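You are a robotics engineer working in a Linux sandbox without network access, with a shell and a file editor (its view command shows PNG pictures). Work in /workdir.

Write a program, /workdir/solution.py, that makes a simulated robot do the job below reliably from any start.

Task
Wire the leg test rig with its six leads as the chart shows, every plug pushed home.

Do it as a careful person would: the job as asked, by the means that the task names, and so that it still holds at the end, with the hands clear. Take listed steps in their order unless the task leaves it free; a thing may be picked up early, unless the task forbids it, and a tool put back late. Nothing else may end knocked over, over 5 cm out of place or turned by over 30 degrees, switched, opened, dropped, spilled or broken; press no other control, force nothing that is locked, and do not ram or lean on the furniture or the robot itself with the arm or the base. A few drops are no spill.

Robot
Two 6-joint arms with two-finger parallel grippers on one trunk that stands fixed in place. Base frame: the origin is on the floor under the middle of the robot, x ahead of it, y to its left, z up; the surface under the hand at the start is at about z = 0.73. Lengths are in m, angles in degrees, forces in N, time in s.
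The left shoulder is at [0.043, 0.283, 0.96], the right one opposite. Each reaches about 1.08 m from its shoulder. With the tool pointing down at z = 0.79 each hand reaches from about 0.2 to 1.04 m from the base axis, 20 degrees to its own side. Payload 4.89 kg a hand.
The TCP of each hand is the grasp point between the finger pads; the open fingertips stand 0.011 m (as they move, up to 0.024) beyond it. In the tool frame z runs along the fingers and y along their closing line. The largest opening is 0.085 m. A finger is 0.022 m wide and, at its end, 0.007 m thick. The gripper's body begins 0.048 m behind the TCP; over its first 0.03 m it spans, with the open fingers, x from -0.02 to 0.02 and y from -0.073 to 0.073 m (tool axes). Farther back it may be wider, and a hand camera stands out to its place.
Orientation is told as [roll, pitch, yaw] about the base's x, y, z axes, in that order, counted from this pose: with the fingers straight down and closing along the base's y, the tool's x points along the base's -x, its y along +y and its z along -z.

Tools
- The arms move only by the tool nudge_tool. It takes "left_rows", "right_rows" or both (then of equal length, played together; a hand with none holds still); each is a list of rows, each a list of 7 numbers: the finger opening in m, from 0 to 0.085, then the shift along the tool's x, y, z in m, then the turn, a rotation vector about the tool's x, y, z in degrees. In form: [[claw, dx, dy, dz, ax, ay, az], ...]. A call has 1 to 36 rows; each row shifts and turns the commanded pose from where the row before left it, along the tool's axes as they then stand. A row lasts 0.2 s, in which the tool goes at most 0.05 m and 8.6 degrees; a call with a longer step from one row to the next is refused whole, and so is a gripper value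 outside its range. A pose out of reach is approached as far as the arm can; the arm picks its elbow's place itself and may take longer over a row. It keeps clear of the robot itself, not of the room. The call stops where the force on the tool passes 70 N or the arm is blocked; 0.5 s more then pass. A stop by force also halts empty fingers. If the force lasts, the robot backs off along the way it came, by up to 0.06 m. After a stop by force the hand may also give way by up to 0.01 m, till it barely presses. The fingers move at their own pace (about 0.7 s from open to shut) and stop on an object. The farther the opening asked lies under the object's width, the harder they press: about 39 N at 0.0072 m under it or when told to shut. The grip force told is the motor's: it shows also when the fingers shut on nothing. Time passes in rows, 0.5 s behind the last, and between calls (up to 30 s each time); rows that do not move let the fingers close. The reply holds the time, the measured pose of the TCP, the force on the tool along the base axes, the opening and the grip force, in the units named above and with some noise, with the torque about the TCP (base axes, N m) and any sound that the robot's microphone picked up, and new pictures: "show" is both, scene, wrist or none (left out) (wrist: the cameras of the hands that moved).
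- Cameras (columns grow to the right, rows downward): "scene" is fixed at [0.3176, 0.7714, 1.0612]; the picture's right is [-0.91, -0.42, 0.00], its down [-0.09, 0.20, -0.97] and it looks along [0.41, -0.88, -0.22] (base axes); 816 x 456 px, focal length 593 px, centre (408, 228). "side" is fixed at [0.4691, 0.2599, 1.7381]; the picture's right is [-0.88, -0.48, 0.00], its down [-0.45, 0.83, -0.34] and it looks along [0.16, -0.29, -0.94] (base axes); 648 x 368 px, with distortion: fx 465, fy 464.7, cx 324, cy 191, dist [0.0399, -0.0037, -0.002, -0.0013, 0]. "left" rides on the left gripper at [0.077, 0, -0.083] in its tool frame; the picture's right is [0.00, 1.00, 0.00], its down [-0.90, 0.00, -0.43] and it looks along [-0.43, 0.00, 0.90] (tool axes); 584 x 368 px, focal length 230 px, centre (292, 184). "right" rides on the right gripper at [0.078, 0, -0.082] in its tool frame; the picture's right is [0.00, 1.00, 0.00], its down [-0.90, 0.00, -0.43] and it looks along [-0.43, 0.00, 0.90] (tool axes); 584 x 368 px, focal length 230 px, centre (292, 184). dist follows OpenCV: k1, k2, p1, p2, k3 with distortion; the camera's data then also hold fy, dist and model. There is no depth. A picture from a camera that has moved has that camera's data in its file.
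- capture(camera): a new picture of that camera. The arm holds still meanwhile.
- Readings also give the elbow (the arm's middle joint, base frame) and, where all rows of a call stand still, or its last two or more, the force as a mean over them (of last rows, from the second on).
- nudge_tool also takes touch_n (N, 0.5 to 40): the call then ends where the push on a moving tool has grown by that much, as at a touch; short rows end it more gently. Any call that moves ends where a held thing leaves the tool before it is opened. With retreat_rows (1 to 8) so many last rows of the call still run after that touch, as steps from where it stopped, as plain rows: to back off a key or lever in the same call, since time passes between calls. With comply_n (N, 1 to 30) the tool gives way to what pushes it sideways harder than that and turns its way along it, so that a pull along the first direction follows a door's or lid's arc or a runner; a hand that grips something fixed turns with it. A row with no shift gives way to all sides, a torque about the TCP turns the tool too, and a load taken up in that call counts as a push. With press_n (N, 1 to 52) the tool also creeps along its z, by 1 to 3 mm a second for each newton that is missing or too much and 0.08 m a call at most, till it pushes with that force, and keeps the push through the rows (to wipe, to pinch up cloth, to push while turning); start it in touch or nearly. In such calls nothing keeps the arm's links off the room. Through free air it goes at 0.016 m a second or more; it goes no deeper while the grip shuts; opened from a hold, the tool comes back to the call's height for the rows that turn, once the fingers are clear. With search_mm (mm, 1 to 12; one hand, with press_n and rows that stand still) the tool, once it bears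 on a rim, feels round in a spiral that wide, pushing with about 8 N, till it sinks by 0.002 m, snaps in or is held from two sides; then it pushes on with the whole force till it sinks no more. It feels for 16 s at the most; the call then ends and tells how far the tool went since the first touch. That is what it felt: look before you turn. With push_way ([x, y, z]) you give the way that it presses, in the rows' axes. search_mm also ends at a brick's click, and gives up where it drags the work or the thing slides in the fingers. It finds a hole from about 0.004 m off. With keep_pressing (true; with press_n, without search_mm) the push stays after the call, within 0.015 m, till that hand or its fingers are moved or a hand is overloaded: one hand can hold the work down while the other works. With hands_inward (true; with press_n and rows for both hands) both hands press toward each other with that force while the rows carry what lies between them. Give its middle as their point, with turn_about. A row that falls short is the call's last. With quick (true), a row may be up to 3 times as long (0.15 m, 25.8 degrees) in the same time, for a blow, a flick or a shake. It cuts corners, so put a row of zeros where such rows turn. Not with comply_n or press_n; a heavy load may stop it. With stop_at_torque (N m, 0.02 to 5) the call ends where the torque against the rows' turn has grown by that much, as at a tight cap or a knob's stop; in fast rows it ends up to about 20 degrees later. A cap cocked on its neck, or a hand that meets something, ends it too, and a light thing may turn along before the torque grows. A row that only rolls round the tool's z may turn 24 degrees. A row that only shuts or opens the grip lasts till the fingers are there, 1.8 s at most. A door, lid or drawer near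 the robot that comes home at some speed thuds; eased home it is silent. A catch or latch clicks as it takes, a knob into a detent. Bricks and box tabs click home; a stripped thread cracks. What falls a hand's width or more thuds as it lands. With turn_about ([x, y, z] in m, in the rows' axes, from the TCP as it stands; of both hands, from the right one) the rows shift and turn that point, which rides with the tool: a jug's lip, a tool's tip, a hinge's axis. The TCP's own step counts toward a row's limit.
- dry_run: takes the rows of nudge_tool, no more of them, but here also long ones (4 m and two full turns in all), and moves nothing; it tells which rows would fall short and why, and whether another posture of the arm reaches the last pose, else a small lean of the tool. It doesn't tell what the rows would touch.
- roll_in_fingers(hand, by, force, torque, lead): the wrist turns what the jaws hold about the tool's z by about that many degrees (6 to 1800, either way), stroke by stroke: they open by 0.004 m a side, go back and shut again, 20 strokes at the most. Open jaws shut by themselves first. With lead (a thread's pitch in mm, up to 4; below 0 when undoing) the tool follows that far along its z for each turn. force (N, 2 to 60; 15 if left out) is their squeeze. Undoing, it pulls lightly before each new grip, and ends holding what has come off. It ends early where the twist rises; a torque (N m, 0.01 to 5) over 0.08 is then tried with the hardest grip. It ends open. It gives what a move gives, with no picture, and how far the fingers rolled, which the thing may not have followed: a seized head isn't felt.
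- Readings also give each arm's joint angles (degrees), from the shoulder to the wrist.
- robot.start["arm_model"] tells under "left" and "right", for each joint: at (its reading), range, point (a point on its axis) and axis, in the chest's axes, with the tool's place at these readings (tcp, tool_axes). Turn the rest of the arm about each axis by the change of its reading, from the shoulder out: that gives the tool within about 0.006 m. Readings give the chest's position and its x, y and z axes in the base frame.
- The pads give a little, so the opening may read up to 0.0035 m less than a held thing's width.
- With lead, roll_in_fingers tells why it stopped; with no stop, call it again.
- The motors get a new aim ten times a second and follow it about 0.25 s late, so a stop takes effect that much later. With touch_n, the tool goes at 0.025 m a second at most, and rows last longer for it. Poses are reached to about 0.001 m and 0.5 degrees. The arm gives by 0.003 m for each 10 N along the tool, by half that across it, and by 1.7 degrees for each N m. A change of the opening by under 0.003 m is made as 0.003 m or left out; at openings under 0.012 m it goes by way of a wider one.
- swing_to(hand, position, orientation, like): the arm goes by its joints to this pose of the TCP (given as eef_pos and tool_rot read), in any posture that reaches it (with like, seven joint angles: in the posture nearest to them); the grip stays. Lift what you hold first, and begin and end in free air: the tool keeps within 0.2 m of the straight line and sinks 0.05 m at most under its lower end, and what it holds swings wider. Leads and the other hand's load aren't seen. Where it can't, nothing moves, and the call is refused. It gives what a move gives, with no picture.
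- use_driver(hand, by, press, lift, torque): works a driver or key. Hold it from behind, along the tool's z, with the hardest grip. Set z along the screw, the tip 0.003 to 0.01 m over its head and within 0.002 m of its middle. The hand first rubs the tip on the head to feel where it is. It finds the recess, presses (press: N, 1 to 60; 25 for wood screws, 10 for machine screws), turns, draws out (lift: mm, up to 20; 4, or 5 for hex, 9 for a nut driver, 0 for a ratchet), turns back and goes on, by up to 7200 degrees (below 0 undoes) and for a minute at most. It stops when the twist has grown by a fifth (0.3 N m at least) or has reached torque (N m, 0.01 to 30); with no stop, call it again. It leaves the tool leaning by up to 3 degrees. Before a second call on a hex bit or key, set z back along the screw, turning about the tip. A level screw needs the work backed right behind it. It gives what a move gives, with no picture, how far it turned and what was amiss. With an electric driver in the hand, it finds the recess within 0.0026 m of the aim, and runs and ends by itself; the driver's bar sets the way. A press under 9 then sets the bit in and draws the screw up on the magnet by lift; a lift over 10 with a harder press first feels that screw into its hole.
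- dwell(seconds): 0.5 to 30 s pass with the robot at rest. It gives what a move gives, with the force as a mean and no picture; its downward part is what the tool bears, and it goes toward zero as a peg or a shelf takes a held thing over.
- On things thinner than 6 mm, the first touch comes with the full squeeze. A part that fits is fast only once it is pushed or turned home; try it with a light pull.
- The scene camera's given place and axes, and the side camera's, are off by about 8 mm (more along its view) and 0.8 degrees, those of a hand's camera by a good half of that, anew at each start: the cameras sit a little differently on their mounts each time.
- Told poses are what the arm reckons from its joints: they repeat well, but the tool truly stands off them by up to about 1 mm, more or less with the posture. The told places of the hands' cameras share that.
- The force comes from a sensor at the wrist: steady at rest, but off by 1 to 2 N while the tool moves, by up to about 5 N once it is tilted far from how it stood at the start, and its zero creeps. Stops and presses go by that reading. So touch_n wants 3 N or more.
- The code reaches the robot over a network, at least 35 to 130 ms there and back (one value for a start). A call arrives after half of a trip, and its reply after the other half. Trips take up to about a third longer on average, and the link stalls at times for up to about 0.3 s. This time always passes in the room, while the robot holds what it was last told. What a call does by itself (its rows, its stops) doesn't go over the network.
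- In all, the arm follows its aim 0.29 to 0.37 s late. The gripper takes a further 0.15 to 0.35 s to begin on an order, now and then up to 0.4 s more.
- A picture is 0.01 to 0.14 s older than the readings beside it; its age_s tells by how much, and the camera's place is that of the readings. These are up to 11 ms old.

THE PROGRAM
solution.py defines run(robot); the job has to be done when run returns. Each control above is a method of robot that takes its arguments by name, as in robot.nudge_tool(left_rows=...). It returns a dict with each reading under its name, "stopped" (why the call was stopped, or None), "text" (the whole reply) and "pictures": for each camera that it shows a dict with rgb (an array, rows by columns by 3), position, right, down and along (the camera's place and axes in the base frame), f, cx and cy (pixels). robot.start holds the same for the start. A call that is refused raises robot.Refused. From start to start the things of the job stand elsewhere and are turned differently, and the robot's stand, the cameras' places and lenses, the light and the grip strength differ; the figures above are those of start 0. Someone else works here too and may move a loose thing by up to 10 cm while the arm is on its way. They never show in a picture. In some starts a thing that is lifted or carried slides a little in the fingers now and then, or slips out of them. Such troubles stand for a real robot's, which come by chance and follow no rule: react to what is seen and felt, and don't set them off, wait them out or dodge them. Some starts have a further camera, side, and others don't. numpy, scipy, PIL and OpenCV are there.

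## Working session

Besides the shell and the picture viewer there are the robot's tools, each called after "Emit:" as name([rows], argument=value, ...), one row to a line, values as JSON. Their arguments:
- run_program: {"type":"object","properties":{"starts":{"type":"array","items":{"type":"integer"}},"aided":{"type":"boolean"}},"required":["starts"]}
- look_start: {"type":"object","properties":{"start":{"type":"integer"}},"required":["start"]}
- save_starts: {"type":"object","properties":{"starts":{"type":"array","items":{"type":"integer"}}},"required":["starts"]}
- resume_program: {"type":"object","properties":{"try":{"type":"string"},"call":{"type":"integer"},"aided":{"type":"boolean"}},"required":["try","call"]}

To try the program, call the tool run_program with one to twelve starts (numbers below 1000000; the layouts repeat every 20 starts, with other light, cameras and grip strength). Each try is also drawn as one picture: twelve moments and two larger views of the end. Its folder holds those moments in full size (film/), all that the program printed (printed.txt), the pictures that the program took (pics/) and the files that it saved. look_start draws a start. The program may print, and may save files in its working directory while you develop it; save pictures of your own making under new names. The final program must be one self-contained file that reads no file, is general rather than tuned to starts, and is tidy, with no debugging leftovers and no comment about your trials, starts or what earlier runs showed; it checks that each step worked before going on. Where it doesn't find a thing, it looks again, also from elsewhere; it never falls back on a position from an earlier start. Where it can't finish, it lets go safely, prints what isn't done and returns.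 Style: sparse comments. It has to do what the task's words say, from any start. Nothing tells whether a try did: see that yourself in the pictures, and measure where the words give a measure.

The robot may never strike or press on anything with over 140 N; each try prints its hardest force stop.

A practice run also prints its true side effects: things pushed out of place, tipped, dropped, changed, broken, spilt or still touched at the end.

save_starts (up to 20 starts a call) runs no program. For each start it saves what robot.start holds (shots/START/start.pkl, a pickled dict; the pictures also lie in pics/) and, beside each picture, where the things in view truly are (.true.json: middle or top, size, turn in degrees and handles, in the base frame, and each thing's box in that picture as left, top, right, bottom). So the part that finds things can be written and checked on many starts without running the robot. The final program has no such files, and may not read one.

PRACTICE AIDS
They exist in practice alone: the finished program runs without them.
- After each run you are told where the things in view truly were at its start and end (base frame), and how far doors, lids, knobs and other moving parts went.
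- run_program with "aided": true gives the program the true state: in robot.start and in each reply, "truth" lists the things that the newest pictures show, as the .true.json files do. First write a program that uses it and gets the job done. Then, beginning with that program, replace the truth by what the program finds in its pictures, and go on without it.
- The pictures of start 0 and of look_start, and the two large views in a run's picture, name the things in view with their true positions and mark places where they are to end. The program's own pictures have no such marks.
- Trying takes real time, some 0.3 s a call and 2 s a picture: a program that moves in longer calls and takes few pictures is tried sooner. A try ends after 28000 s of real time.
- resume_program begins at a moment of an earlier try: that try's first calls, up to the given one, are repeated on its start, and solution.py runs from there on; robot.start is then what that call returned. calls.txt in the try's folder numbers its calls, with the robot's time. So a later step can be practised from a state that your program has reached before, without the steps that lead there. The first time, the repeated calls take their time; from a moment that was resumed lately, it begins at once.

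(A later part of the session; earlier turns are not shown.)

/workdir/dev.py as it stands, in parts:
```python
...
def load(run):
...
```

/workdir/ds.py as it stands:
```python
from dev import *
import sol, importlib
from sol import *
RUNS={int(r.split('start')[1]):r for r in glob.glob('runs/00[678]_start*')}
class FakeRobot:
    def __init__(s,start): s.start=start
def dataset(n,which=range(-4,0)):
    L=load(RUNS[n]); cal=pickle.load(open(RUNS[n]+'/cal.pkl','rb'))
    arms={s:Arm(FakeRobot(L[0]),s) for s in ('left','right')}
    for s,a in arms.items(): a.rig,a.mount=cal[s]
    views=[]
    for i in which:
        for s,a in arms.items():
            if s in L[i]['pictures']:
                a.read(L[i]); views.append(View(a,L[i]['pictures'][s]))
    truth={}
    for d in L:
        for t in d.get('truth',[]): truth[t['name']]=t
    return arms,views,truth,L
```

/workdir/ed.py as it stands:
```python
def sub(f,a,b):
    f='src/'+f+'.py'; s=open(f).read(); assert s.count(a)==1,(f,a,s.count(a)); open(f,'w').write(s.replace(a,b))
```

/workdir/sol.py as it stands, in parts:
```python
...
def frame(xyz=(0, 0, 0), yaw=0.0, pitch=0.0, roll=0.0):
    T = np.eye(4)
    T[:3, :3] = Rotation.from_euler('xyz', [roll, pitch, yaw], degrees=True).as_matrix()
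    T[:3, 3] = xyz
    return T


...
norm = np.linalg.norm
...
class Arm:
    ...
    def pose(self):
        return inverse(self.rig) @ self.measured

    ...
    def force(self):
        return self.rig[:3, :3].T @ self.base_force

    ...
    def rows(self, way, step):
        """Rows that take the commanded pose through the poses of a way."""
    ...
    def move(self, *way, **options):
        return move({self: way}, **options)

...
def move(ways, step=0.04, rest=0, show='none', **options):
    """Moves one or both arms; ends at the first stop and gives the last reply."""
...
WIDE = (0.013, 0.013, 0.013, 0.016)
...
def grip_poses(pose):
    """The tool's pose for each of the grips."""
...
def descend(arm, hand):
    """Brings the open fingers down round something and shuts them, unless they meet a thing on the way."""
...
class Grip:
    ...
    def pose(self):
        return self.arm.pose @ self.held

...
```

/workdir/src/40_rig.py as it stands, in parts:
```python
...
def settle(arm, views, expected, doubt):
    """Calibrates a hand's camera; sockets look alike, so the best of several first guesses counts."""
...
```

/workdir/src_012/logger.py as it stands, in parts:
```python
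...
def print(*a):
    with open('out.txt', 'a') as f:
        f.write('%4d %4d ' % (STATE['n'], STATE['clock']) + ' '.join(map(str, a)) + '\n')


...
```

```bash
cd /workdir && cat src/60_plan.py
```

```text
RIG_SOLID = with_radius(np.concatenate(
    [lattice([x], np.linspace(*box, int(np.ptp(box) / 0.005) + 1), [z]) for box in BOXES
     for x, z in ((0, 0.03), (0, 0.05), (0, 0.062), (0, BOX_TOP), (0.01, BOX_TOP), (0.02, 0.08), (0.04, 0.08))]
    + [lattice([-0.003], np.arange(RIG_RIGHT - 0.02, RIG_LEFT + 0.025, 0.005), [BOARD_TOP])]), 0.002)

# Ways to grip a plug: the tool's pitch, its shift along the plug, the fingers' play,
# their height over the plug's underside, and how much less each is liked.
GRIPS = np.array([(p, a, o, h, cp + ca + co + ch)
                  for p, cp in ((-10, 0), (-20, 0.15), (0, 0.4), (-30, 0.5))
                  for a, ca in ((-0.002, 0), (-0.007, 0.3))
                  for o, co in ((0.016, 0), (0.009, 0.2))
                  for h, ch in ((0.0015, 0), (0.005, 0.4)) if p > -20 or h < 0.005])
BLOCKED = 2.5
CABLE_OPENING, TOW_HEIGHT = 0.018, 0.006
BOW_POINTS = 60


def grip_poses(pose):
    """The tool's pose for each of the grips."""
    tilt = -np.degrees(np.arcsin(pose[2, 0]))
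    hands = []
    for pitch, along, _, height, _ in GRIPS:
        hand = tool(apply(pose, (along, 0, 0)), heading(pose), np.clip(pitch + tilt, -40, 15))
        corner = 0.011 * abs(hand[2, 0])
        depth = (min(THICK / 2, hand[2, 3]) - height - corner) / -hand[2, 2]
        hands.append(shifted(hand, hand[:3, 2] * (depth - finger_reach(THICK))))
    return np.array(hands)


def cable_grip(place, yaw, pitch):
    """The tool's pose with the fingertips on the table at a place."""
    hand = tool((*place[:2], 0.0003 - 0.011 * np.sin(np.radians(pitch))), yaw, pitch)
    return shifted(hand, -hand[:3, 2] * finger_reach(THICK))


def clearance(hands, gaps, solid):
    """For each pose of the tool, how far the gripper stays from a solid on its way in."""
    solid = solid[norm(solid[:, :2] - hands[0, :2, 3], axis=1) < 0.16 + np.ptp(hands[:, :2, 3], axis=0).max()]
    x, y, z = np.einsum('nji,nmj->inm', hands[:, :3, :3], solid[:, :3] - hands[:, None, :3, 3])
    up = finger_reach(THICK) - z
    wide = np.interp(up, (0, 0.02, 0.036, 0.042, 0.05, 0.09), (0.0075, 0.0135, 0.0135, 0.029, 0.034, 0.051))
    thick = np.interp(up, (0.036, 0.04, 0.08, 0.095), (0.011, 0.0195, 0.0195, 0.0375))
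    body = np.max([abs(x) - thick, abs(y) - wide - np.reshape(gaps, (-1, 1)) / 2, -3 * up], 0)
    camera = np.max([abs(x - 0.08) - 0.02, abs(y) - 0.025, z + 0.075], 0)
    return (np.minimum(body, camera) - solid[:, 3]).min(1, initial=1)


def hindrance(clear, most=2.5):
    return np.clip((0.004 - clear) / 0.004, 0, most) ** 2


def lead_solid(plug, but=None):
    ends = [p.solid() for p in (plug, plug.mate) if p is not None and p is not but]
    return np.concatenate([with_radius(plug.cable, 0.002)] + ends)


def bow(a, b):
    """The likely course of the cable between two plugs, and how much it is too short for that."""
    t = np.linspace(0, 1, BOW_POINTS)[:, None]
    for handle in np.arange(0.2, 0.045, -0.005):
        points = ((1 - t) ** 2 * (a.tail * (1 + 2 * t) - 3 * t * handle * a.pose[:3, 0])
                  + t ** 2 * (b.tail * (3 - 2 * t) - 3 * (1 - t) * handle * b.pose[:3, 0]))
        excess = norm(np.diff(points, axis=0), axis=1).sum() - CABLE[a.colour]
        if excess < 0:
            break
    points[:, 2:] = np.maximum(points[:, 2:] - 0.012 * np.sin(np.pi * t) ** 2, 0.002)
    return points, max(excess, 0)


def strung(a, b):
    """The solid that a lead would make with its plugs placed so."""
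    course = bow(a, b)[0]
    spread = 0.002 + 0.005 * np.sin(np.linspace(0, np.pi, len(course)))
    return np.concatenate([np.c_[course, spread], a.solid(), b.solid()])


@cache
def wired(pair):
    return strung(*(seat(SOCKET_COLOUR[k], k) for k in pair))


def under_arch(place, pair):
    shape = np.r_[wired(pair)[:BOW_POINTS, :2], SOCKETS[list(pair[::-1]), :2]].astype(np.float32)
    return cv2.pointPolygonTest(shape, tuple(place[:2].tolist()), False) > 0


def left_first(plug):
    """A lead's two plugs, so that the first goes to the left socket without a twist in the cable."""
    a, b = plug, plug.mate
    steps = np.r_[[-a.pose[:3, 0]], np.diff(a.cable[::2], axis=0), [b.pose[:3, 0]]]
    turning = np.degrees(np.diff(np.unwrap(np.arctan2(steps[:, 1], steps[:, 0]))).sum())
    return (a, b) if turning + heading(a.pose) - heading(b.pose) > 0 else (b, a)


class Planner:
    """Finds the order of the leads in which the fingers are least hindered."""

    def __init__(self, plugs, covers, failures):
        self.plugs, self.covers, self.failures = plugs, covers, failures
        self.leads = [left_first(p) for i, p in enumerate(plugs) if p.mate in plugs[i:]]
        self.strays = [p for p in plugs if p.mate is None]
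        self.hands = {p: grip_poses(p.pose) for p in plugs}
        self.hindered, self.left_behind, self.rest = map(cache, (self.hindered, self.left_behind, self.rest))

    def failed_at(self, place):
        return sum(1.3 for other in self.failures if norm(other - place) < 0.008)

    def against(self, plug, solid, most=2.5):
        return hindrance(clearance(self.hands[plug], WIDE[plug.colour] + GRIPS[:, 2], solid), most)

    def hindered(self, plug, by):
        """How each grip on a plug is hindered by the rig, a stray plug, a lying lead or a pair of sockets once wired."""
        if by is None:
            return (GRIPS[:, 4] + self.against(plug, RIG_SOLID, 9) + (heading(plug.pose) / 90) ** 2
                    + self.failed_at(plug.place))
        if isinstance(by, Plug):
            return 0 if by is plug else self.against(plug, by.solid())
        return self.against(plug, lead_solid(by[0], plug) if by in self.leads else wired(by))

    def costs(self, plug, things):
        return sum(self.hindered(plug, by) for by in (None, *self.strays, *things))

    def pairs_for(self, lead):
        seated = {p.socket for p in lead} - {None}
        taken = {p.socket for p in self.plugs if p not in lead}
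        return [pair for pair in CHART if SOCKET_COLOUR[pair[0]] == lead[0].colour
                and seated <= set(pair) and not taken & set(pair)]

    def step(self, lead, pair, done):
        """The cost of wiring a lead next, and the plug and socket to begin with."""
        others = [dict(done).get(other, other) for other in self.leads if other != lead]
        if lead[0].socket == pair[1] or lead[1].socket == pair[0]:
            pair = pair[::-1]
        ends = [(plug, k) for plug, k in zip(lead, pair) if plug.socket is None]
        arches = [p for _, p in done] + [tuple(p.socket for p in other) for other in self.leads
                                         if all(p.socket is not None for p in other)]
        cost = sum(norm(plug.place - SOCKETS[k]) * 3 for plug, k in ends)
        cost += sum(1.5 for other in others if other in self.leads and (other[0], lead[0]) in self.covers)
        cost += sum(0.7 if arch[0] < k < arch[1] else 2 for plug, k in ends for arch in arches if under_arch(plug.place, arch))
        ways = []
        for plug, k in ends:
            way = self.costs(plug, others + [lead]).min()
            if len(ends) == 2:
                way += min((self.costs(plug.mate, others) + self.left_behind(plug, k)).min(), 2 * BLOCKED)
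            ways.append((cost + way, plug, k))
        return min(ways, key=lambda way: way[0])

    def left_behind(self, plug, k):
        """How the grips on a plug's mate are hindered once the plug is in a socket."""
        first, mate = seat(plug.colour, k), plug.mate
        solid = strung(first, mate)[:-len(mate.solid())]
        solid = solid[norm(solid[:, :3] - mate.tail, axis=1) > 0.012]
        return self.against(mate, solid) + bow(first, mate)[1] / 0.03

    def rest(self, done):
        """The cheapest way to wire the leads that are not done: its cost and its steps."""
        best = None
        for lead in self.leads:
            if lead in dict(done) or all(p.socket is not None for p in lead):
                continue
            for pair in self.pairs_for(lead):
                if pair not in dict(done).values():
                    cost, plug, k = self.step(lead, pair, done)
                    later, steps = self.rest(done | {(lead, pair)})
                    cost += later + 0.3 * len(done) * any(p.socket is not None for p in lead)
                    if best is None or cost < best[0]:
                        best = cost, [(plug, k, pair, round(cost - later, 1))] + steps
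        return best or (0, [])

    def grip(self, plug, without=None, more=()):
        """The best grip on a plug as things lie, and its cost."""
        costs = self.costs(plug, [lead for lead in self.leads if lead != without] + list(more))
        return costs.argmin(), costs.min()

    def around(self, plug):
        """The solid of all things but a plug and its cable."""
        solids = [lead_solid(lead[0]) for lead in self.leads if plug not in lead]
        solids += [p.solid() for p in self.strays + [plug.mate] if p not in (plug, None)]
        return np.concatenate(solids + [RIG_SOLID])

    def place_rating(self, plug):
        """A measure of how badly a plug would lie: near other leads or arches to come, taut, or across its mate."""
        arches = [pair for pair in CHART if plug.colour == YELLOW or SOCKET_COLOUR[pair[0]] != plug.colour]
        solid = np.concatenate([self.around(plug)] + [wired(pair) for pair in arches])
        tree = cKDTree(solid[:, :2])
        side = 1 if any(plug is lead[0] for lead in self.leads) else -1

        def rate(pose):
            moved = Plug(plug.colour, pose)
            cost = hindrance(clearance(grip_poses(pose)[:1], WIDE[plug.colour] + GRIPS[0, 2], solid)[0] - 0.008, 4)
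            cost += hindrance(tree.query(moved.solid()[:, :2])[0].min() - 0.004) / 2
            cost += sum(2 for pair in arches if under_arch(moved.place, pair)) + self.failed_at(moved.place)
            if plug.mate is not None:
                cost += bow(moved, plug.mate)[1] / (0.04 if plug.mate.socket is None else 0.002)
                cost += np.interp(side * (moved.place - plug.mate.place)[1], (0.01, 0.05), (4, 0))
            return cost
        return rate

    def free_place(self, plug):
        rate, best = self.place_rating(plug), (np.inf, None)
        places = lattice(np.arange(-0.27, -0.04, 0.01), plug.place[1] + np.arange(-0.14, 0.141, 0.01), [THICK / 2])
        for place in places[np.argsort(norm(places - plug.place, axis=1))]:
            cost = norm(place - plug.place) * 8
            if cost > best[0]:
                break
            best = min(best, (cost + rate(frame(place)), frame(place)), key=lambda choice: choice[0])
        return best[1]

    def tow(self, plug):
        """The best way to draw a plug into the open by its cable: its cost and the tool's first and last pose."""
        solid, rate, best = self.around(plug), self.place_rating(plug), (np.inf, None, None)
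        for i in range(3, min(len(plug.cable) - 12, 28), 2):
            place, (dx, dy, _) = plug.cable[i], plug.cable[i - 2] - plug.cable[i + 2]
            yaw, towed = np.degrees(np.arctan2(dy, dx)), i * CABLE_STEP + TAIL
            hands = np.array([cable_grip(place, (yaw + 110) % 180 - 110 if abs(yaw) > 110 else yaw, pitch)
                              for pitch in (-5, -25)])
            hindered = hindrance(clearance(hands, CABLE_OPENING, np.r_[solid, plug.solid()]), 4) + (0, 0.3)
            start = hands[hindered.argmin()]
            effort = hindered.min() + self.failed_at(start[:3, 3]) + 8 * towed + 150 * max(place[2] - 0.015, 0)
            for way, far in itertools.product(yaw * np.array([1, 0.5, 0]), (0.03, 0.05, 0.075, 0.1)):
                back = -frame(yaw=way)[:3, 0]
                path = np.array([shifted(start, back * far * share + (0, 0, TOW_HEIGHT))
                                 for share in np.linspace(0.2, 1, 5)])
                cost = effort + 8 * far + abs(yaw - way) / 90 + hindrance(clearance(path, 0.004, solid)).max() / 3
                cost += 9 * (clearance(path, 0.004, RIG_SOLID).min() < 0.003 or path[-1, 0, 3] < -0.34)
                if cost < best[0]:
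                    cost += rate(frame((*(place + back * (far - towed))[:2], THICK / 2), way)) / 2
                    best = min(best, (cost, start, path[-1]), key=lambda choice: choice[0])
        return best

    def overhang(self, plug):
        """How far a plug has to slide back before it can be lifted without hooking a cable."""
        cables = [lead[0].cable for lead in self.leads] + [np.zeros((0, 3))]
        x, y, _ = apply(inverse(plug.pose), np.concatenate(cables)).T
        reach = BODY / 2 + PIN[plug.colour] + 0.009
        return reach - x[(x > 0.003) & (abs(y) < 0.011)].min(initial=reach)

    def threaded(self, plug, k):
        """Whether a plug lies inside an arch, with its cable under it, and has to go to a socket outside."""
        arches = [sorted(p.socket for p in lead) for lead in self.leads
                  if all(p.socket is not None for p in lead) and (lead[0], plug) in self.covers]
        return any(under_arch(plug.place, tuple(arch)) and not arch[0] < k < arch[1] for arch in arches)

    def next_move(self):
        """The plug to take next and its socket; no socket where it only has to be moved out of the way."""
        steps = self.rest(frozenset())[1]
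        if not steps:
            return next((p for p in self.strays if p.socket is None), None), None
        plug, k, pair, _ = steps[0]
        lead = next(lead for lead in self.leads if plug in lead)
        for later, *_ in steps[1:]:
            for other in (later, later.mate):
                if (other.socket is None and self.grip(other)[1] < BLOCKED
                        and self.grip(other, lead, [pair])[1] > BLOCKED):
                    return other, None
        return plug, k
```

```bash
cd /workdir && cat src/55_scene.py; cat summ.py; cat build.py; cat src/logger.py
```

```text
GRID_ORIGIN = np.array([-0.44, -0.9, 0.002])
GRID_STEP = np.array([0.002, 0.002, 0.003])
GRID_SHAPE = (220, 570, 21)
CABLE = (0.315, 0.312, 0.312, 0.235)
CABLE_STEP = 0.005


def carve(views):
    """For each colour, how surely each cell of the room before the rig holds a lead."""
    hits, misses = np.zeros((2, GRID_SHAPE[2], *GRID_SHAPE[:2], 4), np.float32)
    cells = GRID_ORIGIN[:2] + lattice(*map(range, GRID_SHAPE[:2])).reshape(*GRID_SHAPE[:2], 2) * GRID_STEP[:2]
    for view in views:
        shown, known = (np.moveaxis(image, 0, -1) for image in view.leads)
        hit = np.clip(shown / 0.3 - 0.6, 0, 1)
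        images = [np.ascontiguousarray(known * part) for part in (hit, 1 - hit)]
        far = np.hypot(norm(cells - view.camera[:2, 3], axis=2), view.camera[2, 3])
        weight = np.clip((0.5 - far) / 0.12, 0, 1).astype(np.float32)[..., None]
        lens = np.array([[view.f, 0, view.centre[0]], [0, view.f, view.centre[1]], [0, 0, 1]]) @ view.to_camera[:3]
        for k in range(GRID_SHAPE[2]):
            plane = np.array([[0, GRID_STEP[0], GRID_ORIGIN[0]], [GRID_STEP[1], 0, GRID_ORIGIN[1]],
                              [0, 0, GRID_ORIGIN[2] + k * GRID_STEP[2]], [0, 0, 1]])
            for total, image in zip((hits, misses), images):
                total[k] += weight * cv2.warpPerspective(image, lens @ plane, GRID_SHAPE[1::-1],
                                                         flags=cv2.INTER_LINEAR | cv2.WARP_INVERSE_MAP)
    room = np.exp(-2.5 * misses ** 2 / (0.6 + 0.25 * hits)) * np.clip(hits - 0.8, 0.22, 1)
    return np.ascontiguousarray(room.transpose(3, 1, 2, 0))


def read_grid(grid, points):
    cells = (np.asarray(points) - GRID_ORIGIN) / GRID_STEP
    return ndimage.map_coordinates(grid, np.moveaxis(cells, -1, 0), order=1, mode='nearest')


def with_radius(points, radius):
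    return np.c_[points, np.full(len(points), radius)]


def seat(colour, k):
    return Plug(colour, frame(SOCKETS[k] - (BODY / 2, 0, 0)), socket=k)


class Plug:
    def __init__(self, colour, pose, match=1.0, socket=None):
        self.colour, self.pose, self.match, self.socket = colour, pose, match, socket
        self.mate, self.cable = None, np.zeros((0, 3))

    @property
    def place(self):
        return self.pose[:3, 3]

    @property
    def tail(self):
        return apply(self.pose, (-TAIL, 0, 0))

    def holds(self, points, margin=0.0):
        local = abs(apply(inverse(self.pose), points))
        return (local < np.array([BODY, WIDE[self.colour], THICK]) / 2 + margin).all(-1)

    def solid(self):
        """Points that stand for the plug as an obstacle, each with its radius."""
        body = lattice(np.linspace(-1, 1, 7), (-1, 0, 1), (-1, 1)) * (BODY, WIDE[self.colour], THICK) / 2
        ends = lattice((-TAIL, -0.018, BODY / 2 + 0.004, BODY / 2 + PIN[self.colour]), (-0.003, 0.003), [0.003])
        return with_radius(apply(self.pose, np.r_[body, ends]), 0.001 if self.socket is None else 0.003)


def find_plugs(colour, room, views, known, count):
    """The loose plugs of a colour: blobs of a plug's shape whose outline fits in the views."""
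    if count <= 0:
        return []
    half = WIDE[colour] / 2
    inside = lattice(np.linspace(-0.011, 0.011, 5), (0.0025 - half, 0, half - 0.0025), [0])
    tail = lattice((-0.017, -0.021, -0.025), [0], [0])
    outside = np.concatenate([lattice((-0.008, 0, 0.008), (-half - 0.003, half + 0.003), [0]),
                              lattice([0.0175], (-0.004, 0, 0.004), [0]),
                              lattice((-0.019, -0.024), (-0.0075, 0.0075), [0])])
    core = ndimage.uniform_filter(room, (5, 5, 3), mode='nearest')[:, :, 1:]
    places = GRID_ORIGIN + (np.argwhere(core > 0.55) + (0, 0, 1)) * GRID_STEP
    yaws = np.arange(-180, 180, 12)
    turns = [frame(yaw=yaw) for yaw in yaws]
    scores = np.array([sum(weight * read_grid(room, places[:, None] + apply(turn, points)).mean(1)
                           for weight, points in ((1, inside), (0.4, tail), (-0.9, outside))) for turn in turns])
    yaws, scores = yaws[scores.argmax(0)], scores.max(0) - 4 * abs(places[:, 2] - THICK / 2)
    for plug in known:
        scores[plug.holds(places, 0.004)] = 0
    found = []
    for _ in range(2 * count + 3):
        if scores.max(initial=0) < 0.45:
            break
        i = scores.argmax()
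        plug = Plug(colour, *fit_plug(colour, frame(places[i], yaws[i]), views))
        if plug.match < 0.7:
            other = Plug(colour, *fit_plug(colour, frame(places[i], yaws[i] + 180), views))
            plug = max(plug, other, key=lambda p: p.match)
        scores[norm(places - places[i], axis=1) < 0.006] = 0
        if plug.match > 0.4:
            found.append(plug)
        if plug.match > 0.6:
            scores[plug.holds(places, 0.005)] = 0
    plugs = []
    for plug in sorted(found, key=lambda p: -p.match):
        if not any(other.holds(plug.place, 0.004) for other in plugs + known):
            plugs.append(plug)
    return plugs[:count]


def rank_in_cell(places):
    """For each place, how many earlier ones lie in the same unit cell."""
    cells = np.floor(places).astype(np.int64) @ 1000 ** np.arange(places.shape[1])
    order = np.argsort(cells, kind='stable')
    ranks = np.empty(len(cells), int)
    ranks[order] = np.arange(len(cells)) - np.searchsorted(cells[order], cells[order])
    return ranks


def trace_cable(plug, room, others):
    """Follows a plug's cable by beam search; gives, for each other plug, the best way to it and its score."""
    step, length = CABLE_STEP, CABLE[plug.colour]
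    turns = np.radians(lattice((-42, -27, -15, -7, 0, 7, 15, 27, 42), (-20, -9, 0, 9, 20)))
    bending = (turns ** 2 * (2.2, 3)).sum(1)
    back = -plug.pose[:3, 0]
    places, scores = plug.tail[None], np.zeros(1)
    angles = np.array([[np.arctan2(back[1], back[0]), np.arcsin(back[2])]])
    history, best = [(places, None)], {other: (-np.inf, 0, 0) for other in others}
    for n in range(1, int(1.15 * length / step)):
        angles = (angles[:, None] + turns).reshape(-1, 2)
        parents = np.repeat(np.arange(len(places)), len(turns))
        ways = np.stack([np.cos(angles[:, 0]), np.sin(angles[:, 0]), np.tan(np.clip(angles[:, 1], -1.3, 1.3))], 1)
        ways *= np.cos(np.clip(angles[:, 1:], -1.3, 1.3))
        places = places[parents] + step * ways
        angles[places[:, 2] < 0.002, 1] *= 0.3
        places[:, 2] = np.maximum(places[:, 2], 0.002)
        scores = (scores[:, None] - bending * (0.25 if n == 1 else 1)).ravel()
        scores += read_grid(room, places) - 1 - 0.7 * places[:, 2]
        keep = np.argsort(-scores)[:(scores > scores.max() - 10).sum()]
        keep = keep[rank_in_cell(np.c_[places[keep] / (0.003, 0.003, 0.005), angles[keep] / (0.25, 0.4)]) == 0]
        keep = keep[rank_in_cell(places[keep, :2] / 0.008) < 25][:500]
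        places, angles, scores, ways = places[keep], angles[keep], scores[keep], ways[keep]
        history.append((places, parents[keep]))
        for other in others:
            ends = (scores - norm(places - other.tail, axis=1) / 0.003 - 5 * (1 - ways @ other.pose[:3, 0])
                    - ((n * step - length) / 0.02) ** 2)
            best[other] = max(best[other], (ends.max(), n, ends.argmax()))
    found = {}
    for other, (score, n, i) in best.items():
        way = []
        for places, parents in history[n::-1]:
            way.append(places[i])
            i = i if parents is None else parents[i]
        found[other] = score, np.array(way[::-1])
    return found


def pairings(plugs):
    if len(plugs) < 2:
        yield []
        return
    if len(plugs) % 2:
        yield from pairings(plugs[1:])
    for k in range(1, len(plugs)):
        for rest in pairings(plugs[1:k] + plugs[k + 1:]):
            yield [(plugs[0], plugs[k])] + rest


def join_plugs(plugs, room, earlier):
    """Pairs the plugs of one colour by their cables; tells whether that is beyond doubt."""
    if len(plugs) < 2:
        return False
    room = ndimage.gaussian_filter(room, (0.7, 0.7, 0.45), mode='nearest')
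    room = np.minimum(2.2 * room, 0.9) + 0.1 * room
    cells = np.argwhere(room > 0.7)
    for plug in plugs:
        room[tuple(cells[plug.holds(GRID_ORIGIN + cells * GRID_STEP, 0.002)].T)] = 0.7
    traces = {plug: trace_cable(plug, room, [p for p in plugs if p is not plug]) for plug in plugs}
    links = {}
    for a, b in itertools.combinations(plugs, 2):
        score, cable = max(traces[a][b], (traces[b][a][0], traces[b][a][1][::-1]), key=lambda link: link[0])
        unmoved = any(p.mate and norm(p.place - a.place) + norm(p.mate.place - b.place) < 0.012 for p in earlier)
        links[a, b] = score + 3 * unmoved, cable
    ranked = sorted(((sum(links[pair][0] for pair in pairs), pairs) for pairs in pairings(plugs)),
                    key=lambda choice: -choice[0])
    for a, b in ranked[0][1]:
        a.trace = b.trace = links[a, b][0]
        if links[a, b][0] > -30 or len(plugs) == 2:
            a.mate, b.mate = b, a
            a.cable, b.cable = links[a, b][1], links[a, b][1][::-1]
    return all(p.mate for p in plugs) and (len(ranked) == 1 or ranked[0][0] > ranked[1][0] + 4)


def find_seated(colour, room, views):
    """The plugs of a colour that sit in sockets, home or not."""
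    plugs = []
    for k in np.flatnonzero(np.equal(SOCKET_COLOUR, colour)):
        probes = SOCKETS[k] + lattice((-0.027, -0.031, -0.035), [0], (-0.001, 0.001))
        if read_grid(room, probes).mean() > 0.15:
            fits = [fit_plug(colour, shifted(seat(colour, k).pose, (-out, 0, 0)), views,
                             (0.005, 0.0007, 0.0007, 0.01, 0.02, 0.02), front=0.011) for out in (0, 0.005)]
            pose, match = max(fits, key=lambda fit: fit[1])
            if match > 0.45:
                plugs.append(Plug(colour, pose, match, int(k)))
    return plugs


def find_covers(plugs, views):
    """The pairs of plugs whose first one's cable lies over the second one's."""
    covers = set()
    for a, b in itertools.combinations([p for i, p in enumerate(plugs) if p.mate in plugs[i:]], 2):
        apart = norm(a.cable[:, None, :2] - b.cable[:, :2], axis=2)
        for i, j in np.argwhere((apart < 0.004) & (apart == ndimage.minimum_filter(apart, 7))):
            higher = (a.cable[i, 2] - b.cable[j, 2]) / 0.004
            if a.colour != b.colour and abs(higher) < 2:
                place = (a.cable[i] + b.cable[j])[None, None] / 2
                higher = 0.2 * higher + 3 * np.mean([sample(v.colours[a.colour] - v.colours[b.colour], v.project(place))
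                                                     for v in views])
            if abs(higher) > 0.3:
                top, low = (a, b) if higher > 0 else (b, a)
                covers |= set(itertools.product((top, top.mate), (low, low.mate)))
    return covers


# Places of the tool, from the middle of a hand's half of the rig: x, y, z, pitch.
SURVEY_POSES = ((-0.03, 0.21, 0.185, 12), (-0.2, 0.12, 0.2, 0), (-0.09, 0, 0.19, 6),
                (-0.2, -0.12, 0.2, 0), (-0.03, -0.21, 0.185, 12))
FARTHER_POSES = ((-0.33, -0.2, 0.2, 0), (-0.36, 0.0, 0.2, 5), (-0.33, 0.2, 0.2, 0))


def read_scene(views, earlier):
    plugs, sure = [], True
    for colour, room in enumerate(carve(views)):
        count = SOCKET_COLOUR.count(colour)
        found = find_seated(colour, room, views)
        found += find_plugs(colour, room, views, found, count - len(found))
        sure &= join_plugs(found, room, earlier) and len(found) == count
        plugs += found
    return plugs, sure


def survey(arms, earlier):
    """Finds all plugs and cables, and which cables lie on which; in doubt, it looks again from elsewhere."""
    scenes = []
    for attempt in range(3):
        for arm in arms:
            arm.claw = 0.085
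        views = []
        for x, y, z, pitch in SURVEY_POSES + FARTHER_POSES * (attempt > 0):
            place = np.array([x - 0.012 * attempt, y + (0, 0.04, -0.04)[attempt], z])
            views += look({arm: [tool(place + (0, MIDDLE[arm.side], 0), pitch=pitch)] for arm in arms})
        plugs, sure = read_scene(views, earlier)
        scenes.append((plugs, find_covers(plugs, views), sure))
        if sure:
            return scenes[-1]
    return max(scenes[::-1], key=lambda scene: sum(p.mate is not None for p in scene[0]))
import sys,glob,re
for d in sorted(glob.glob('runs/'+sys.argv[1]+'*'),key=lambda s:int(s.split('start')[1])):
    L=open(d+'/out.txt').read().splitlines()
    last=[l for l in L if ' scene ' in l][-1]
    depths=[float(x) for x in re.findall(r'\(\d+, (-?[\d.]+)\)',last)] or [0]
    print('==',d,'moves',sum(' MOVE ' in l or ' MEND ' in l for l in L),'seated',len(depths),'depth',min(depths),max(depths),'clicks',sum(l.endswith('click 1') for l in L), 'stage2+',sum('push2' in l for l in L)-12,'slides',sum(' slide ' in l for l in L))
    for l in L:
        w=l.split()
        if len(w)<4: print('  ',l); continue
        bad=(w[2] not in('scene','MOVE','hover','down','gap','held','carry','slid','socket','ready','push1','push2','hooked','click','slide')
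          or w[2]=='MOVE' and ('-> None' in l or float(re.search(r'\] ([\d.]+) \[',l.split('->')[1]).group(1))>2)
          or w[2]=='hover' and (float(w[3])<0.55 or max(abs(float(x)) for x in re.findall(r'-?\d+\.\d*',l.split('[')[1]))>2.5)
          or w[2] in('down','push1','push2') and w[3]=='True' or w[2]=='carry' and w[3]!='None'
          or w[2]=='gap' and not(.012<float(w[3])<.017) or w[2]=='held' and float(w[3])<0.45
          or w[2]=='slid' and (float(w[3])<0.4 or float(w[4])>2.8) or w[2]=='socket' and float(w[3])<0.75
          or w[2]=='hooked' and float(w[3])>0.03 or w[2]=='click' and w[3]!='1' or w[2]=='slide' and w[4]=='True'
          or w[2]=='scene' and w[3]!='12')
        if bad: print('  ',re.sub(r' +',' ',l.replace('the force on the tool changed by as much as was asked; the commanded pose now lies on the row\'s line, as far along as the tool got','touch'))[:int(sys.argv[2]) if len(sys.argv)>2 else 130])
import sys,glob
parts=[open(f).read().strip('\n') for f in sorted(glob.glob('src/[0-9]*.py'))]
extra=[open(f'src/{a}.py').read().strip('\n') for a in sys.argv[1:]]
open('solution.py','w').write('\n\n\n'.join(parts+extra)+'\n')
open('sol.py','w').write('\n\n\n'.join(parts)+'\n')
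import pickle, time, traceback, builtins


class Logged:
    def __init__(self, robot):
        self.robot, self.start, self.Refused, self.n = robot, robot.start, robot.Refused, 0
        self.keep('start', {}, robot.start)

    def keep(self, name, args, r):
        d = {k: v for k, v in r.items() if k not in ('pictures', 'arm_model')}
        d.update(call=name, args=args, n=self.n, pictures={})
        STATE.update(n=self.n, clock=r.get('clock'))
        if r.get('heard') and r['heard'] not in ('snap', ['snap']):
            print('  HEARD', r['heard'])
        for c, p in r.get('pictures', {}).items():
            q = dict(p)
            q['png'] = cv2.imencode('.png', q.pop('rgb')[..., ::-1])[1]
            d['pictures'][c] = q
        with open('log.pkl', 'ab') as f:
            pickle.dump(d, f)

    def __getattr__(self, name):
        def call(**args):
            r = getattr(self.robot, name)(**args)
            self.n += 1
            self.keep(name, args, r)
            return r
        return call


STATE = {}


def print(*a):
    with open('out.txt', 'a') as f:
        f.write('%4d %4d ' % (STATE['n'], STATE['clock']) + ' '.join(map(str, a)) + '\n')


_run, _read_scene = run, read_scene


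def read_scene(views, earlier):
    plugs, sure = _read_scene(views, earlier)
    with open('scenes.pkl', 'ab') as f:
        pickle.dump(dict(n=STATE['n'], count=len(views) // 2, sure=sure, cal={v.arm.side: (v.arm.rig, v.arm.mount) for v in views},
                         plugs=[dict(vars(p), mate=plugs.index(p.mate) if p.mate else None) for p in plugs]), f)
    if not sure:
        print('UNSURE', [sum(p.colour == c for p in plugs) for c in range(4)], [round(getattr(p, 'trace', 0)) for p in plugs])
    return plugs, sure


def run(robot):
    np.set_printoptions(suppress=True, legacy='1.25')
    try:
        _run(Logged(robot))
    except Exception:
        print(traceback.format_exc())
        raise
```

```bash
cd /workdir && ls runs | tail -20; python3 - <<'E'
import pickle,glob,numpy as np
d=glob.glob('runs/015*66')[0]
L=[]
with open(d+'/log.pkl','rb') as f:
    while True:
        try: L.append(pickle.load(f))
        except EOFError: break
for i,r in enumerate(L):
    if r.get('stopped') and 'as much as was asked' not in r['stopped']:
        for q in L[i-2:i+2]:
            a=q['args']; rows=a.get('right_rows') or a.get('left_rows')
            print(q['n'],len(rows),np.round(rows[-1],4),q['right_eef_pos'],q['right_tool_rot'],q['right_finger_gap'],q['right_wrist_force'],q['right_grip_force'],str(q['stopped'])[:150])
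        print()
E
```

```text
012_start55
012_start59
013_start60
013_start61
013_start62
013_start64
013_start67
013_start69
013_start72
013_start77
014_start60
014_start63
014_start65
014_start68
014_start71
014_start72
015_start60
015_start63
015_start66
015_start70
333 2 [0. 0. 0. 0. 0. 0. 0.] [0.5411, -0.2008, 0.7571] [-0.2, -9.9, 34.8] 0.0133 [1.1, 0.4, -0.3] 35.0 None
334 1 [ 0.      0.0077 -0.     -0.0024  0.     -0.      0.    ] [0.5355, -0.2057, 0.7583] [-0.2, -10.0, 34.8] 0.0133 [1.2, 0.9, -0.7] 34.3 None
335 13 [ 0.      0.0024 -0.0225  0.0138  0.      0.      0.    ] [0.5317, -0.2062, 0.778] [58.1, -5.3, -8.3] 0.0 [-1.1, 0.4, -0.6] 28.2 stopped in row 13 (right hand): the held thing left the tool; the commanded pose is now the measured one
336 1 [0.021 0.    0.    0.    0.    0.    0.   ] [0.5317, -0.2063, 0.778] [58.1, -5.3, -8.3] 0.0207 [-0.9, 0.4, -0.6] 0.1 None

539 3 [ 0.032  -0.      0.      0.0259  0.      0.      0.    ] [0.5907, -0.2609, 0.7939] [0.3, -8.9, 45.5] 0.0318 [0.1, 0.1, 0.4] 0.1 None
540 1 [ 0.032   0.     -0.      0.0304  0.      0.     -0.    ] [0.594, -0.2579, 0.764] [0.2, -9.0, 45.5] 0.0318 [-0.2, 0.1, 0.5] 0.0 None
541 1 [0. 0. 0. 0. 0. 0. 0.] [0.5942, -0.2576, 0.7683] [0.2, -9.3, 45.3] 0.0141 [-2.1, 0.0, 5.6] 34.7 stopped in row 1 (right hand): the force on the tool passed its limit at 70 N (the readings are from after the stop); the commanded pose is now the me
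542 2 [0. 0. 0. 0. 0. 0. 0.] [0.5945, -0.2575, 0.7684] [0.1, -9.4, 45.3] 0.0141 [-1.0, 0.6, 5.6] 35.6 None

606 1 [ 0.032   0.     -0.      0.0305  0.     -0.      0.    ] [0.5306, -0.1656, 0.761] [-0.2, -9.8, -36.9] 0.0326 [0.1, 0.1, 0.5] 0.1 None
607 1 [0. 0. 0. 0. 0. 0. 0.] [0.5298, -0.1656, 0.763] [0.0, -9.8, -37.3] 0.0137 [-1.2, 0.0, 5.9] 34.3 None
608 2 [0. 0. 0. 0. 0. 0. 0.] [0.53, -0.1654, 0.7634] [-0.1, -9.8, -37.3] 0.0141 [-1.6, -0.9, 2.0] 34.7 stopped in row 1 (right hand): the held thing left the tool; the commanded pose is now the measured one
609 14 [ 0.      0.0024 -0.0225  0.0138  0.      0.      0.    ] [0.5235, -0.1996, 0.7852] [58.4, -5.9, -8.1] 0.0022 [-1.7, 0.1, 0.2] 35.3 None

670 3 [ 0.032   0.     -0.      0.0262  0.      0.      0.    ] [0.5969, -0.2505, 0.7927] [0.0, 4.5, 10.5] 0.0326 [0.0, -0.2, -0.3] 0.1 None
671 1 [ 0.032  -0.      0.      0.0301 -0.      0.      0.    ] [0.5949, -0.2516, 0.7633] [0.0, 4.4, 10.5] 0.0326 [0.1, -0.8, 0.1] 0.2 None
672 1 [0. 0. 0. 0. 0. 0. 0.] [0.5968, -0.2512, 0.7701] [0.2, 4.4, 10.6] 0.0 [2.2, 0.2, 4.8] 27.9 stopped in row 1 (right hand): the force on the tool passed its limit at 128 N (the readings are from after the stop); the commanded pose is now the m
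673 2 [0. 0. 0. 0. 0. 0. 0.] [0.5952, -0.2504, 0.7698] [0.4, 4.2, 10.7] 0.0 [-0.7, 0.8, 7.3] 28.4 None
```

```bash
cd /workdir && cat > t22.py <<'E'
import pickle,glob,sys,numpy as np
out=[]
for d in sorted(sum((glob.glob('runs/%s*'%a) for a in sys.argv[1:]),[])):
    L=[]
    with open(d+'/log.pkl','rb') as f:
        while True:
            try:
                r=pickle.load(f); r.pop('pictures'); L.append(r)
            except EOFError: break
    for p,r in zip(L,L[1:]):
        for s in ('left','right'):
            rows=r['args'].get(s+'_rows'); prev=p['args'].get(s+'_rows')
            if rows and prev and len(rows)==1 and rows[0][0]==0 and prev[-1][0]>0:
                out.append((round((r[s+'_eef_pos'][2]-p[s+'_eef_pos'][2])*1000,1),r[s+'_wrist_force'][2],round(p[s+'_eef_pos'][2],4),r[s+'_finger_gap'],d[5:],r['n'],s[0],bool(r['stopped'])))
out.sort(reverse=True)
print(len(out)); print(np.percentile([o[0] for o in out],[5,50,90,95,99]))
for o in out[:16]: print(o)
E
python3 t22.py 011 012 013 014 015
```

```text
685
[-0.2    0.     0.2    0.2    2.616]
(6.8, 4.8, 0.7633, 0.0, '015_start66', 672, 'r', True)
(5.8, 11.7, 0.7609, 0.0133, '015_start66', 401, 'r', False)
(5.3, 9.8, 0.7612, 0.0141, '015_start66', 580, 'r', False)
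(4.3, 5.6, 0.764, 0.0141, '015_start66', 541, 'r', True)
(2.7, 6.9, 0.7643, 0.0144, '015_start66', 489, 'r', False)
(2.7, 5.5, 0.7634, 0.0137, '015_start66', 385, 'r', False)
(2.7, 5.2, 0.7628, 0.0131, '013_start72', 435, 'r', False)
(2.6, 6.3, 0.7599, 0.0137, '015_start66', 159, 'r', False)
(2.0, 5.9, 0.761, 0.0137, '015_start66', 607, 'r', False)
(1.9, 4.6, 0.7624, 0.0, '012_start50', 75, 'l', False)
(1.7, 4.6, 0.7618, 0.0, '011_start30', 113, 'l', False)
(1.7, 2.7, 0.7638, 0.014, '013_start72', 410, 'r', False)
(1.7, 2.2, 0.7624, 0.0176, '013_start72', 473, 'r', False)
(1.6, 3.5, 0.7634, 0.0173, '013_start72', 486, 'r', False)
(1.3, 5.7, 0.7628, 0.0, '012_start46', 110, 'l', False)
(1.1, -0.4, 0.7572, 0.016, '012_start45', 152, 'r', False)
```

```bash
cd /workdir && cat t21.py && cat ed.py && python3 - <<'E'
from ed import sub
sub('40_rig','''    left, right = arms
    for attempt in range(3):
        views = []''','''    left, right = arms
    rough = left.rig
    for attempt in range(3):
        views = []''')
sub('40_rig','''        if settle(left, views[::2], left.rig, 0.015) and settle(right, views[1::2], left.rig, 0.002):
            return True
''','''        if not any(settle(left, views[::2], rough @ frame((ahead, 0, 0)), 0.015) for ahead in (0, 0.02, -0.02)):
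            left.rig = rough
        elif settle(right, views[1::2], left.rig, 0.002):
            return True
        right.rig = left.rig
''')
sub('70_hand','''def descend(arm, hand):
    """Brings the open fingers down round something and shuts them, unless they meet a thing on the way."""''','''def descend(arm, hand):
    """Brings the open fingers down round something; tells whether they got there.\"\"\"''')
sub('70_hand','''    if norm(arm.pose[:3, 3] - hand[:3, 3]) > 0.003:
        return False
    arm.claw = 0
    arm.move()
    return True
''','''    return norm(arm.pose[:3, 3] - hand[:3, 3]) < 0.003


def shut(arm, openings):
    """Shuts the fingers step by step; gives up if they wedge the hand upward on a thing that lies askew."""
    level = arm.pose[2, 3]
    for opening in (*openings, 0):
        arm.claw = opening
        if arm.move()['stopped'] or arm.pose[2, 3] > level + 0.002:
            print('  WEDGED', opening, arm.gap, arm.force.round(1))
            return False
    return True
''')
sub('70_hand','''    if descend(arm, start) and arm.gap > 0.0008:''','''    if descend(arm, start) and shut(arm, ()) and arm.gap > 0.0008:''')
sub('70_hand','''        if descend(arm, grip_poses(pose)[self.grip]):
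''','''        if descend(arm, grip_poses(pose)[self.grip]) and shut(arm, WIDE[self.colour] + np.array([0.002, -0.002])):
''')
E
python3 build.py logger
```

```text
# replay calibration offline: t21.py [noise scale] [starts...]
from ds import *
import sol,sys,time
from multiprocessing import Pool
cv2.setNumThreads(1)
def loadcal(n):
    L=pickle.load(open(f'keep/cal/{n}.pkl','rb'))
    for d in L:
        for p in d['pictures'].values(): p['rgb']=cv2.imdecode(p.pop('png'),1)[...,::-1].copy()
    return L
class Replay:
    def __init__(s,L): s.L=L; s.start=L[0]; s.i=0
    def nudge_tool(s,**k):
        s.i+=1
        if s.i>8: raise StopIteration
        return s.L[s.i]
def replay(a):
    n,scale=a; L=loadcal(n); rng=np.random.default_rng(n+1000*int(scale*10))
    for side in ('left','right'):
        E=twist(scale*rng.normal(size=6)*[.003,.003,.007,.006,.006,.006])
        for d in L[1:]:
            p=d['pictures'].get(side)
            if p:
                T=np.eye(4); T[:3]=np.stack([p[k] for k in ('right','down','along','position')],1); T=T@E
                for i,k in enumerate(('right','down','along','position')): p[k]=T[:3,i]
    r=Replay(L); arms=l,rr=Arm(r,'left'),Arm(r,'right'); counts=[]
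    adj=sol.adjust
    def loud(arm,s,*a):
        m=adj(arm,s,*a)
        if len(s)<=last[0] or len(s)==0: pass
        counts.append((arm.side[0],len(m))); return m
    last=[0]; sol.adjust=loud; t=time.time(); rough=np.eye(4)
    try:
        ok=sol.locate_rig(arms); rough=l.rig.copy(); ok=ok and sol.calibrate(arms)
    except StopIteration: ok=False
    sol.adjust=adj
    D=inverse(l.rig)@rr.rig; Q=inverse(l.rig)@rough
    best={s:max([c for a,c in counts if a==s],default=0) for s in 'lr'}
    return n,ok,(D[:3,3]*1000),heading(D),Q[:2,3]*1000,heading(Q),best['l'],best['r'],l.mount*1000,rr.mount*1000,time.time()-t,l.rig[:2,3]*1000
if __name__=='__main__':
    scale=float(sys.argv[1]); ns=[int(a) for a in sys.argv[2:]] or sorted(int(f.split('/')[-1][:-4]) for f in glob.glob('keep/cal/*'))
    with Pool(2) as p: R=p.map(replay,[(n,scale) for n in ns])
    for r in R:
        off=(r[11]-[10,0]+25)%50-25
        if not r[1] or len(ns)<5 or norm(r[2])>3.5 or min(r[6:8])<28 or abs(off).max()>2.5: print(r[0],r[1],r[2].round(1),round(r[3],2),r[4].round(0),round(r[5],1),r[6],r[7],r[8].round(0),r[9].round(0),off.round(1))
    G=[r for r in R if r[1]]; print(len(G),'/',len(R),'time',np.mean([r[10] for r in R]).round(1))
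    for name,i in (('LR',2),('LRyaw',3),('rough',4),('roughyaw',5),('ml',8),('mr',9)): print(name,'std',np.std([r[i] for r in G],0).round(2),'max',np.max(np.abs([r[i] for r in G]),0).round(1))
    print('counts',np.percentile([r[6:8] for r in G],[0,10,50],axis=0).T)
def sub(f,a,b):
    f='src/'+f+'.py'; s=open(f).read(); assert s.count(a)==1,(f,a,s.count(a)); open(f,'w').write(s.replace(a,b))
```

```bash
cd /workdir && nproc && time timeout 560 python3 t21.py 1.5 | cut -c1-200
```

```text
2
46 True [-3.3  1.8 -0.5] 0.2 [-18.  -3.] 2.1 41 40 [ -0.   6.  -9. -19.  -2. -11.] [  2. -10.  21.  -2.   2.   9.] [ 0.7 -1.4]
55 True [ 3.6 -0.5 -0.1] -0.2 [15. -3.] -0.2 40 43 [-1. -6. 15.  9.  4.  6.] [ 13.  -4. -19.   6.   1.   2.] [-2.3  0.2]
48 / 48 time 6.6
LR std [1.41 1.36 0.34] max [3.6 2.6 0.7]
LRyaw std 0.08 max 0.2
rough std [14.7  7.8] max [42.5 17. ]
roughyaw std 1.46 max 3.9
ml std [ 6.13  5.26 12.39 10.42  8.6  11.27] max [14.9 12.5 32.2 28.4 19.6 37.1]
mr std [ 5.84  5.97 10.71 10.31  9.23 10.36] max [16.5 12.7 20.7 32.5 22.5 23.8]
counts [[40. 41. 41.]
 [40. 41. 43.]]
real	2m51.586s
user	5m20.707s
sys	0m1.264s
```

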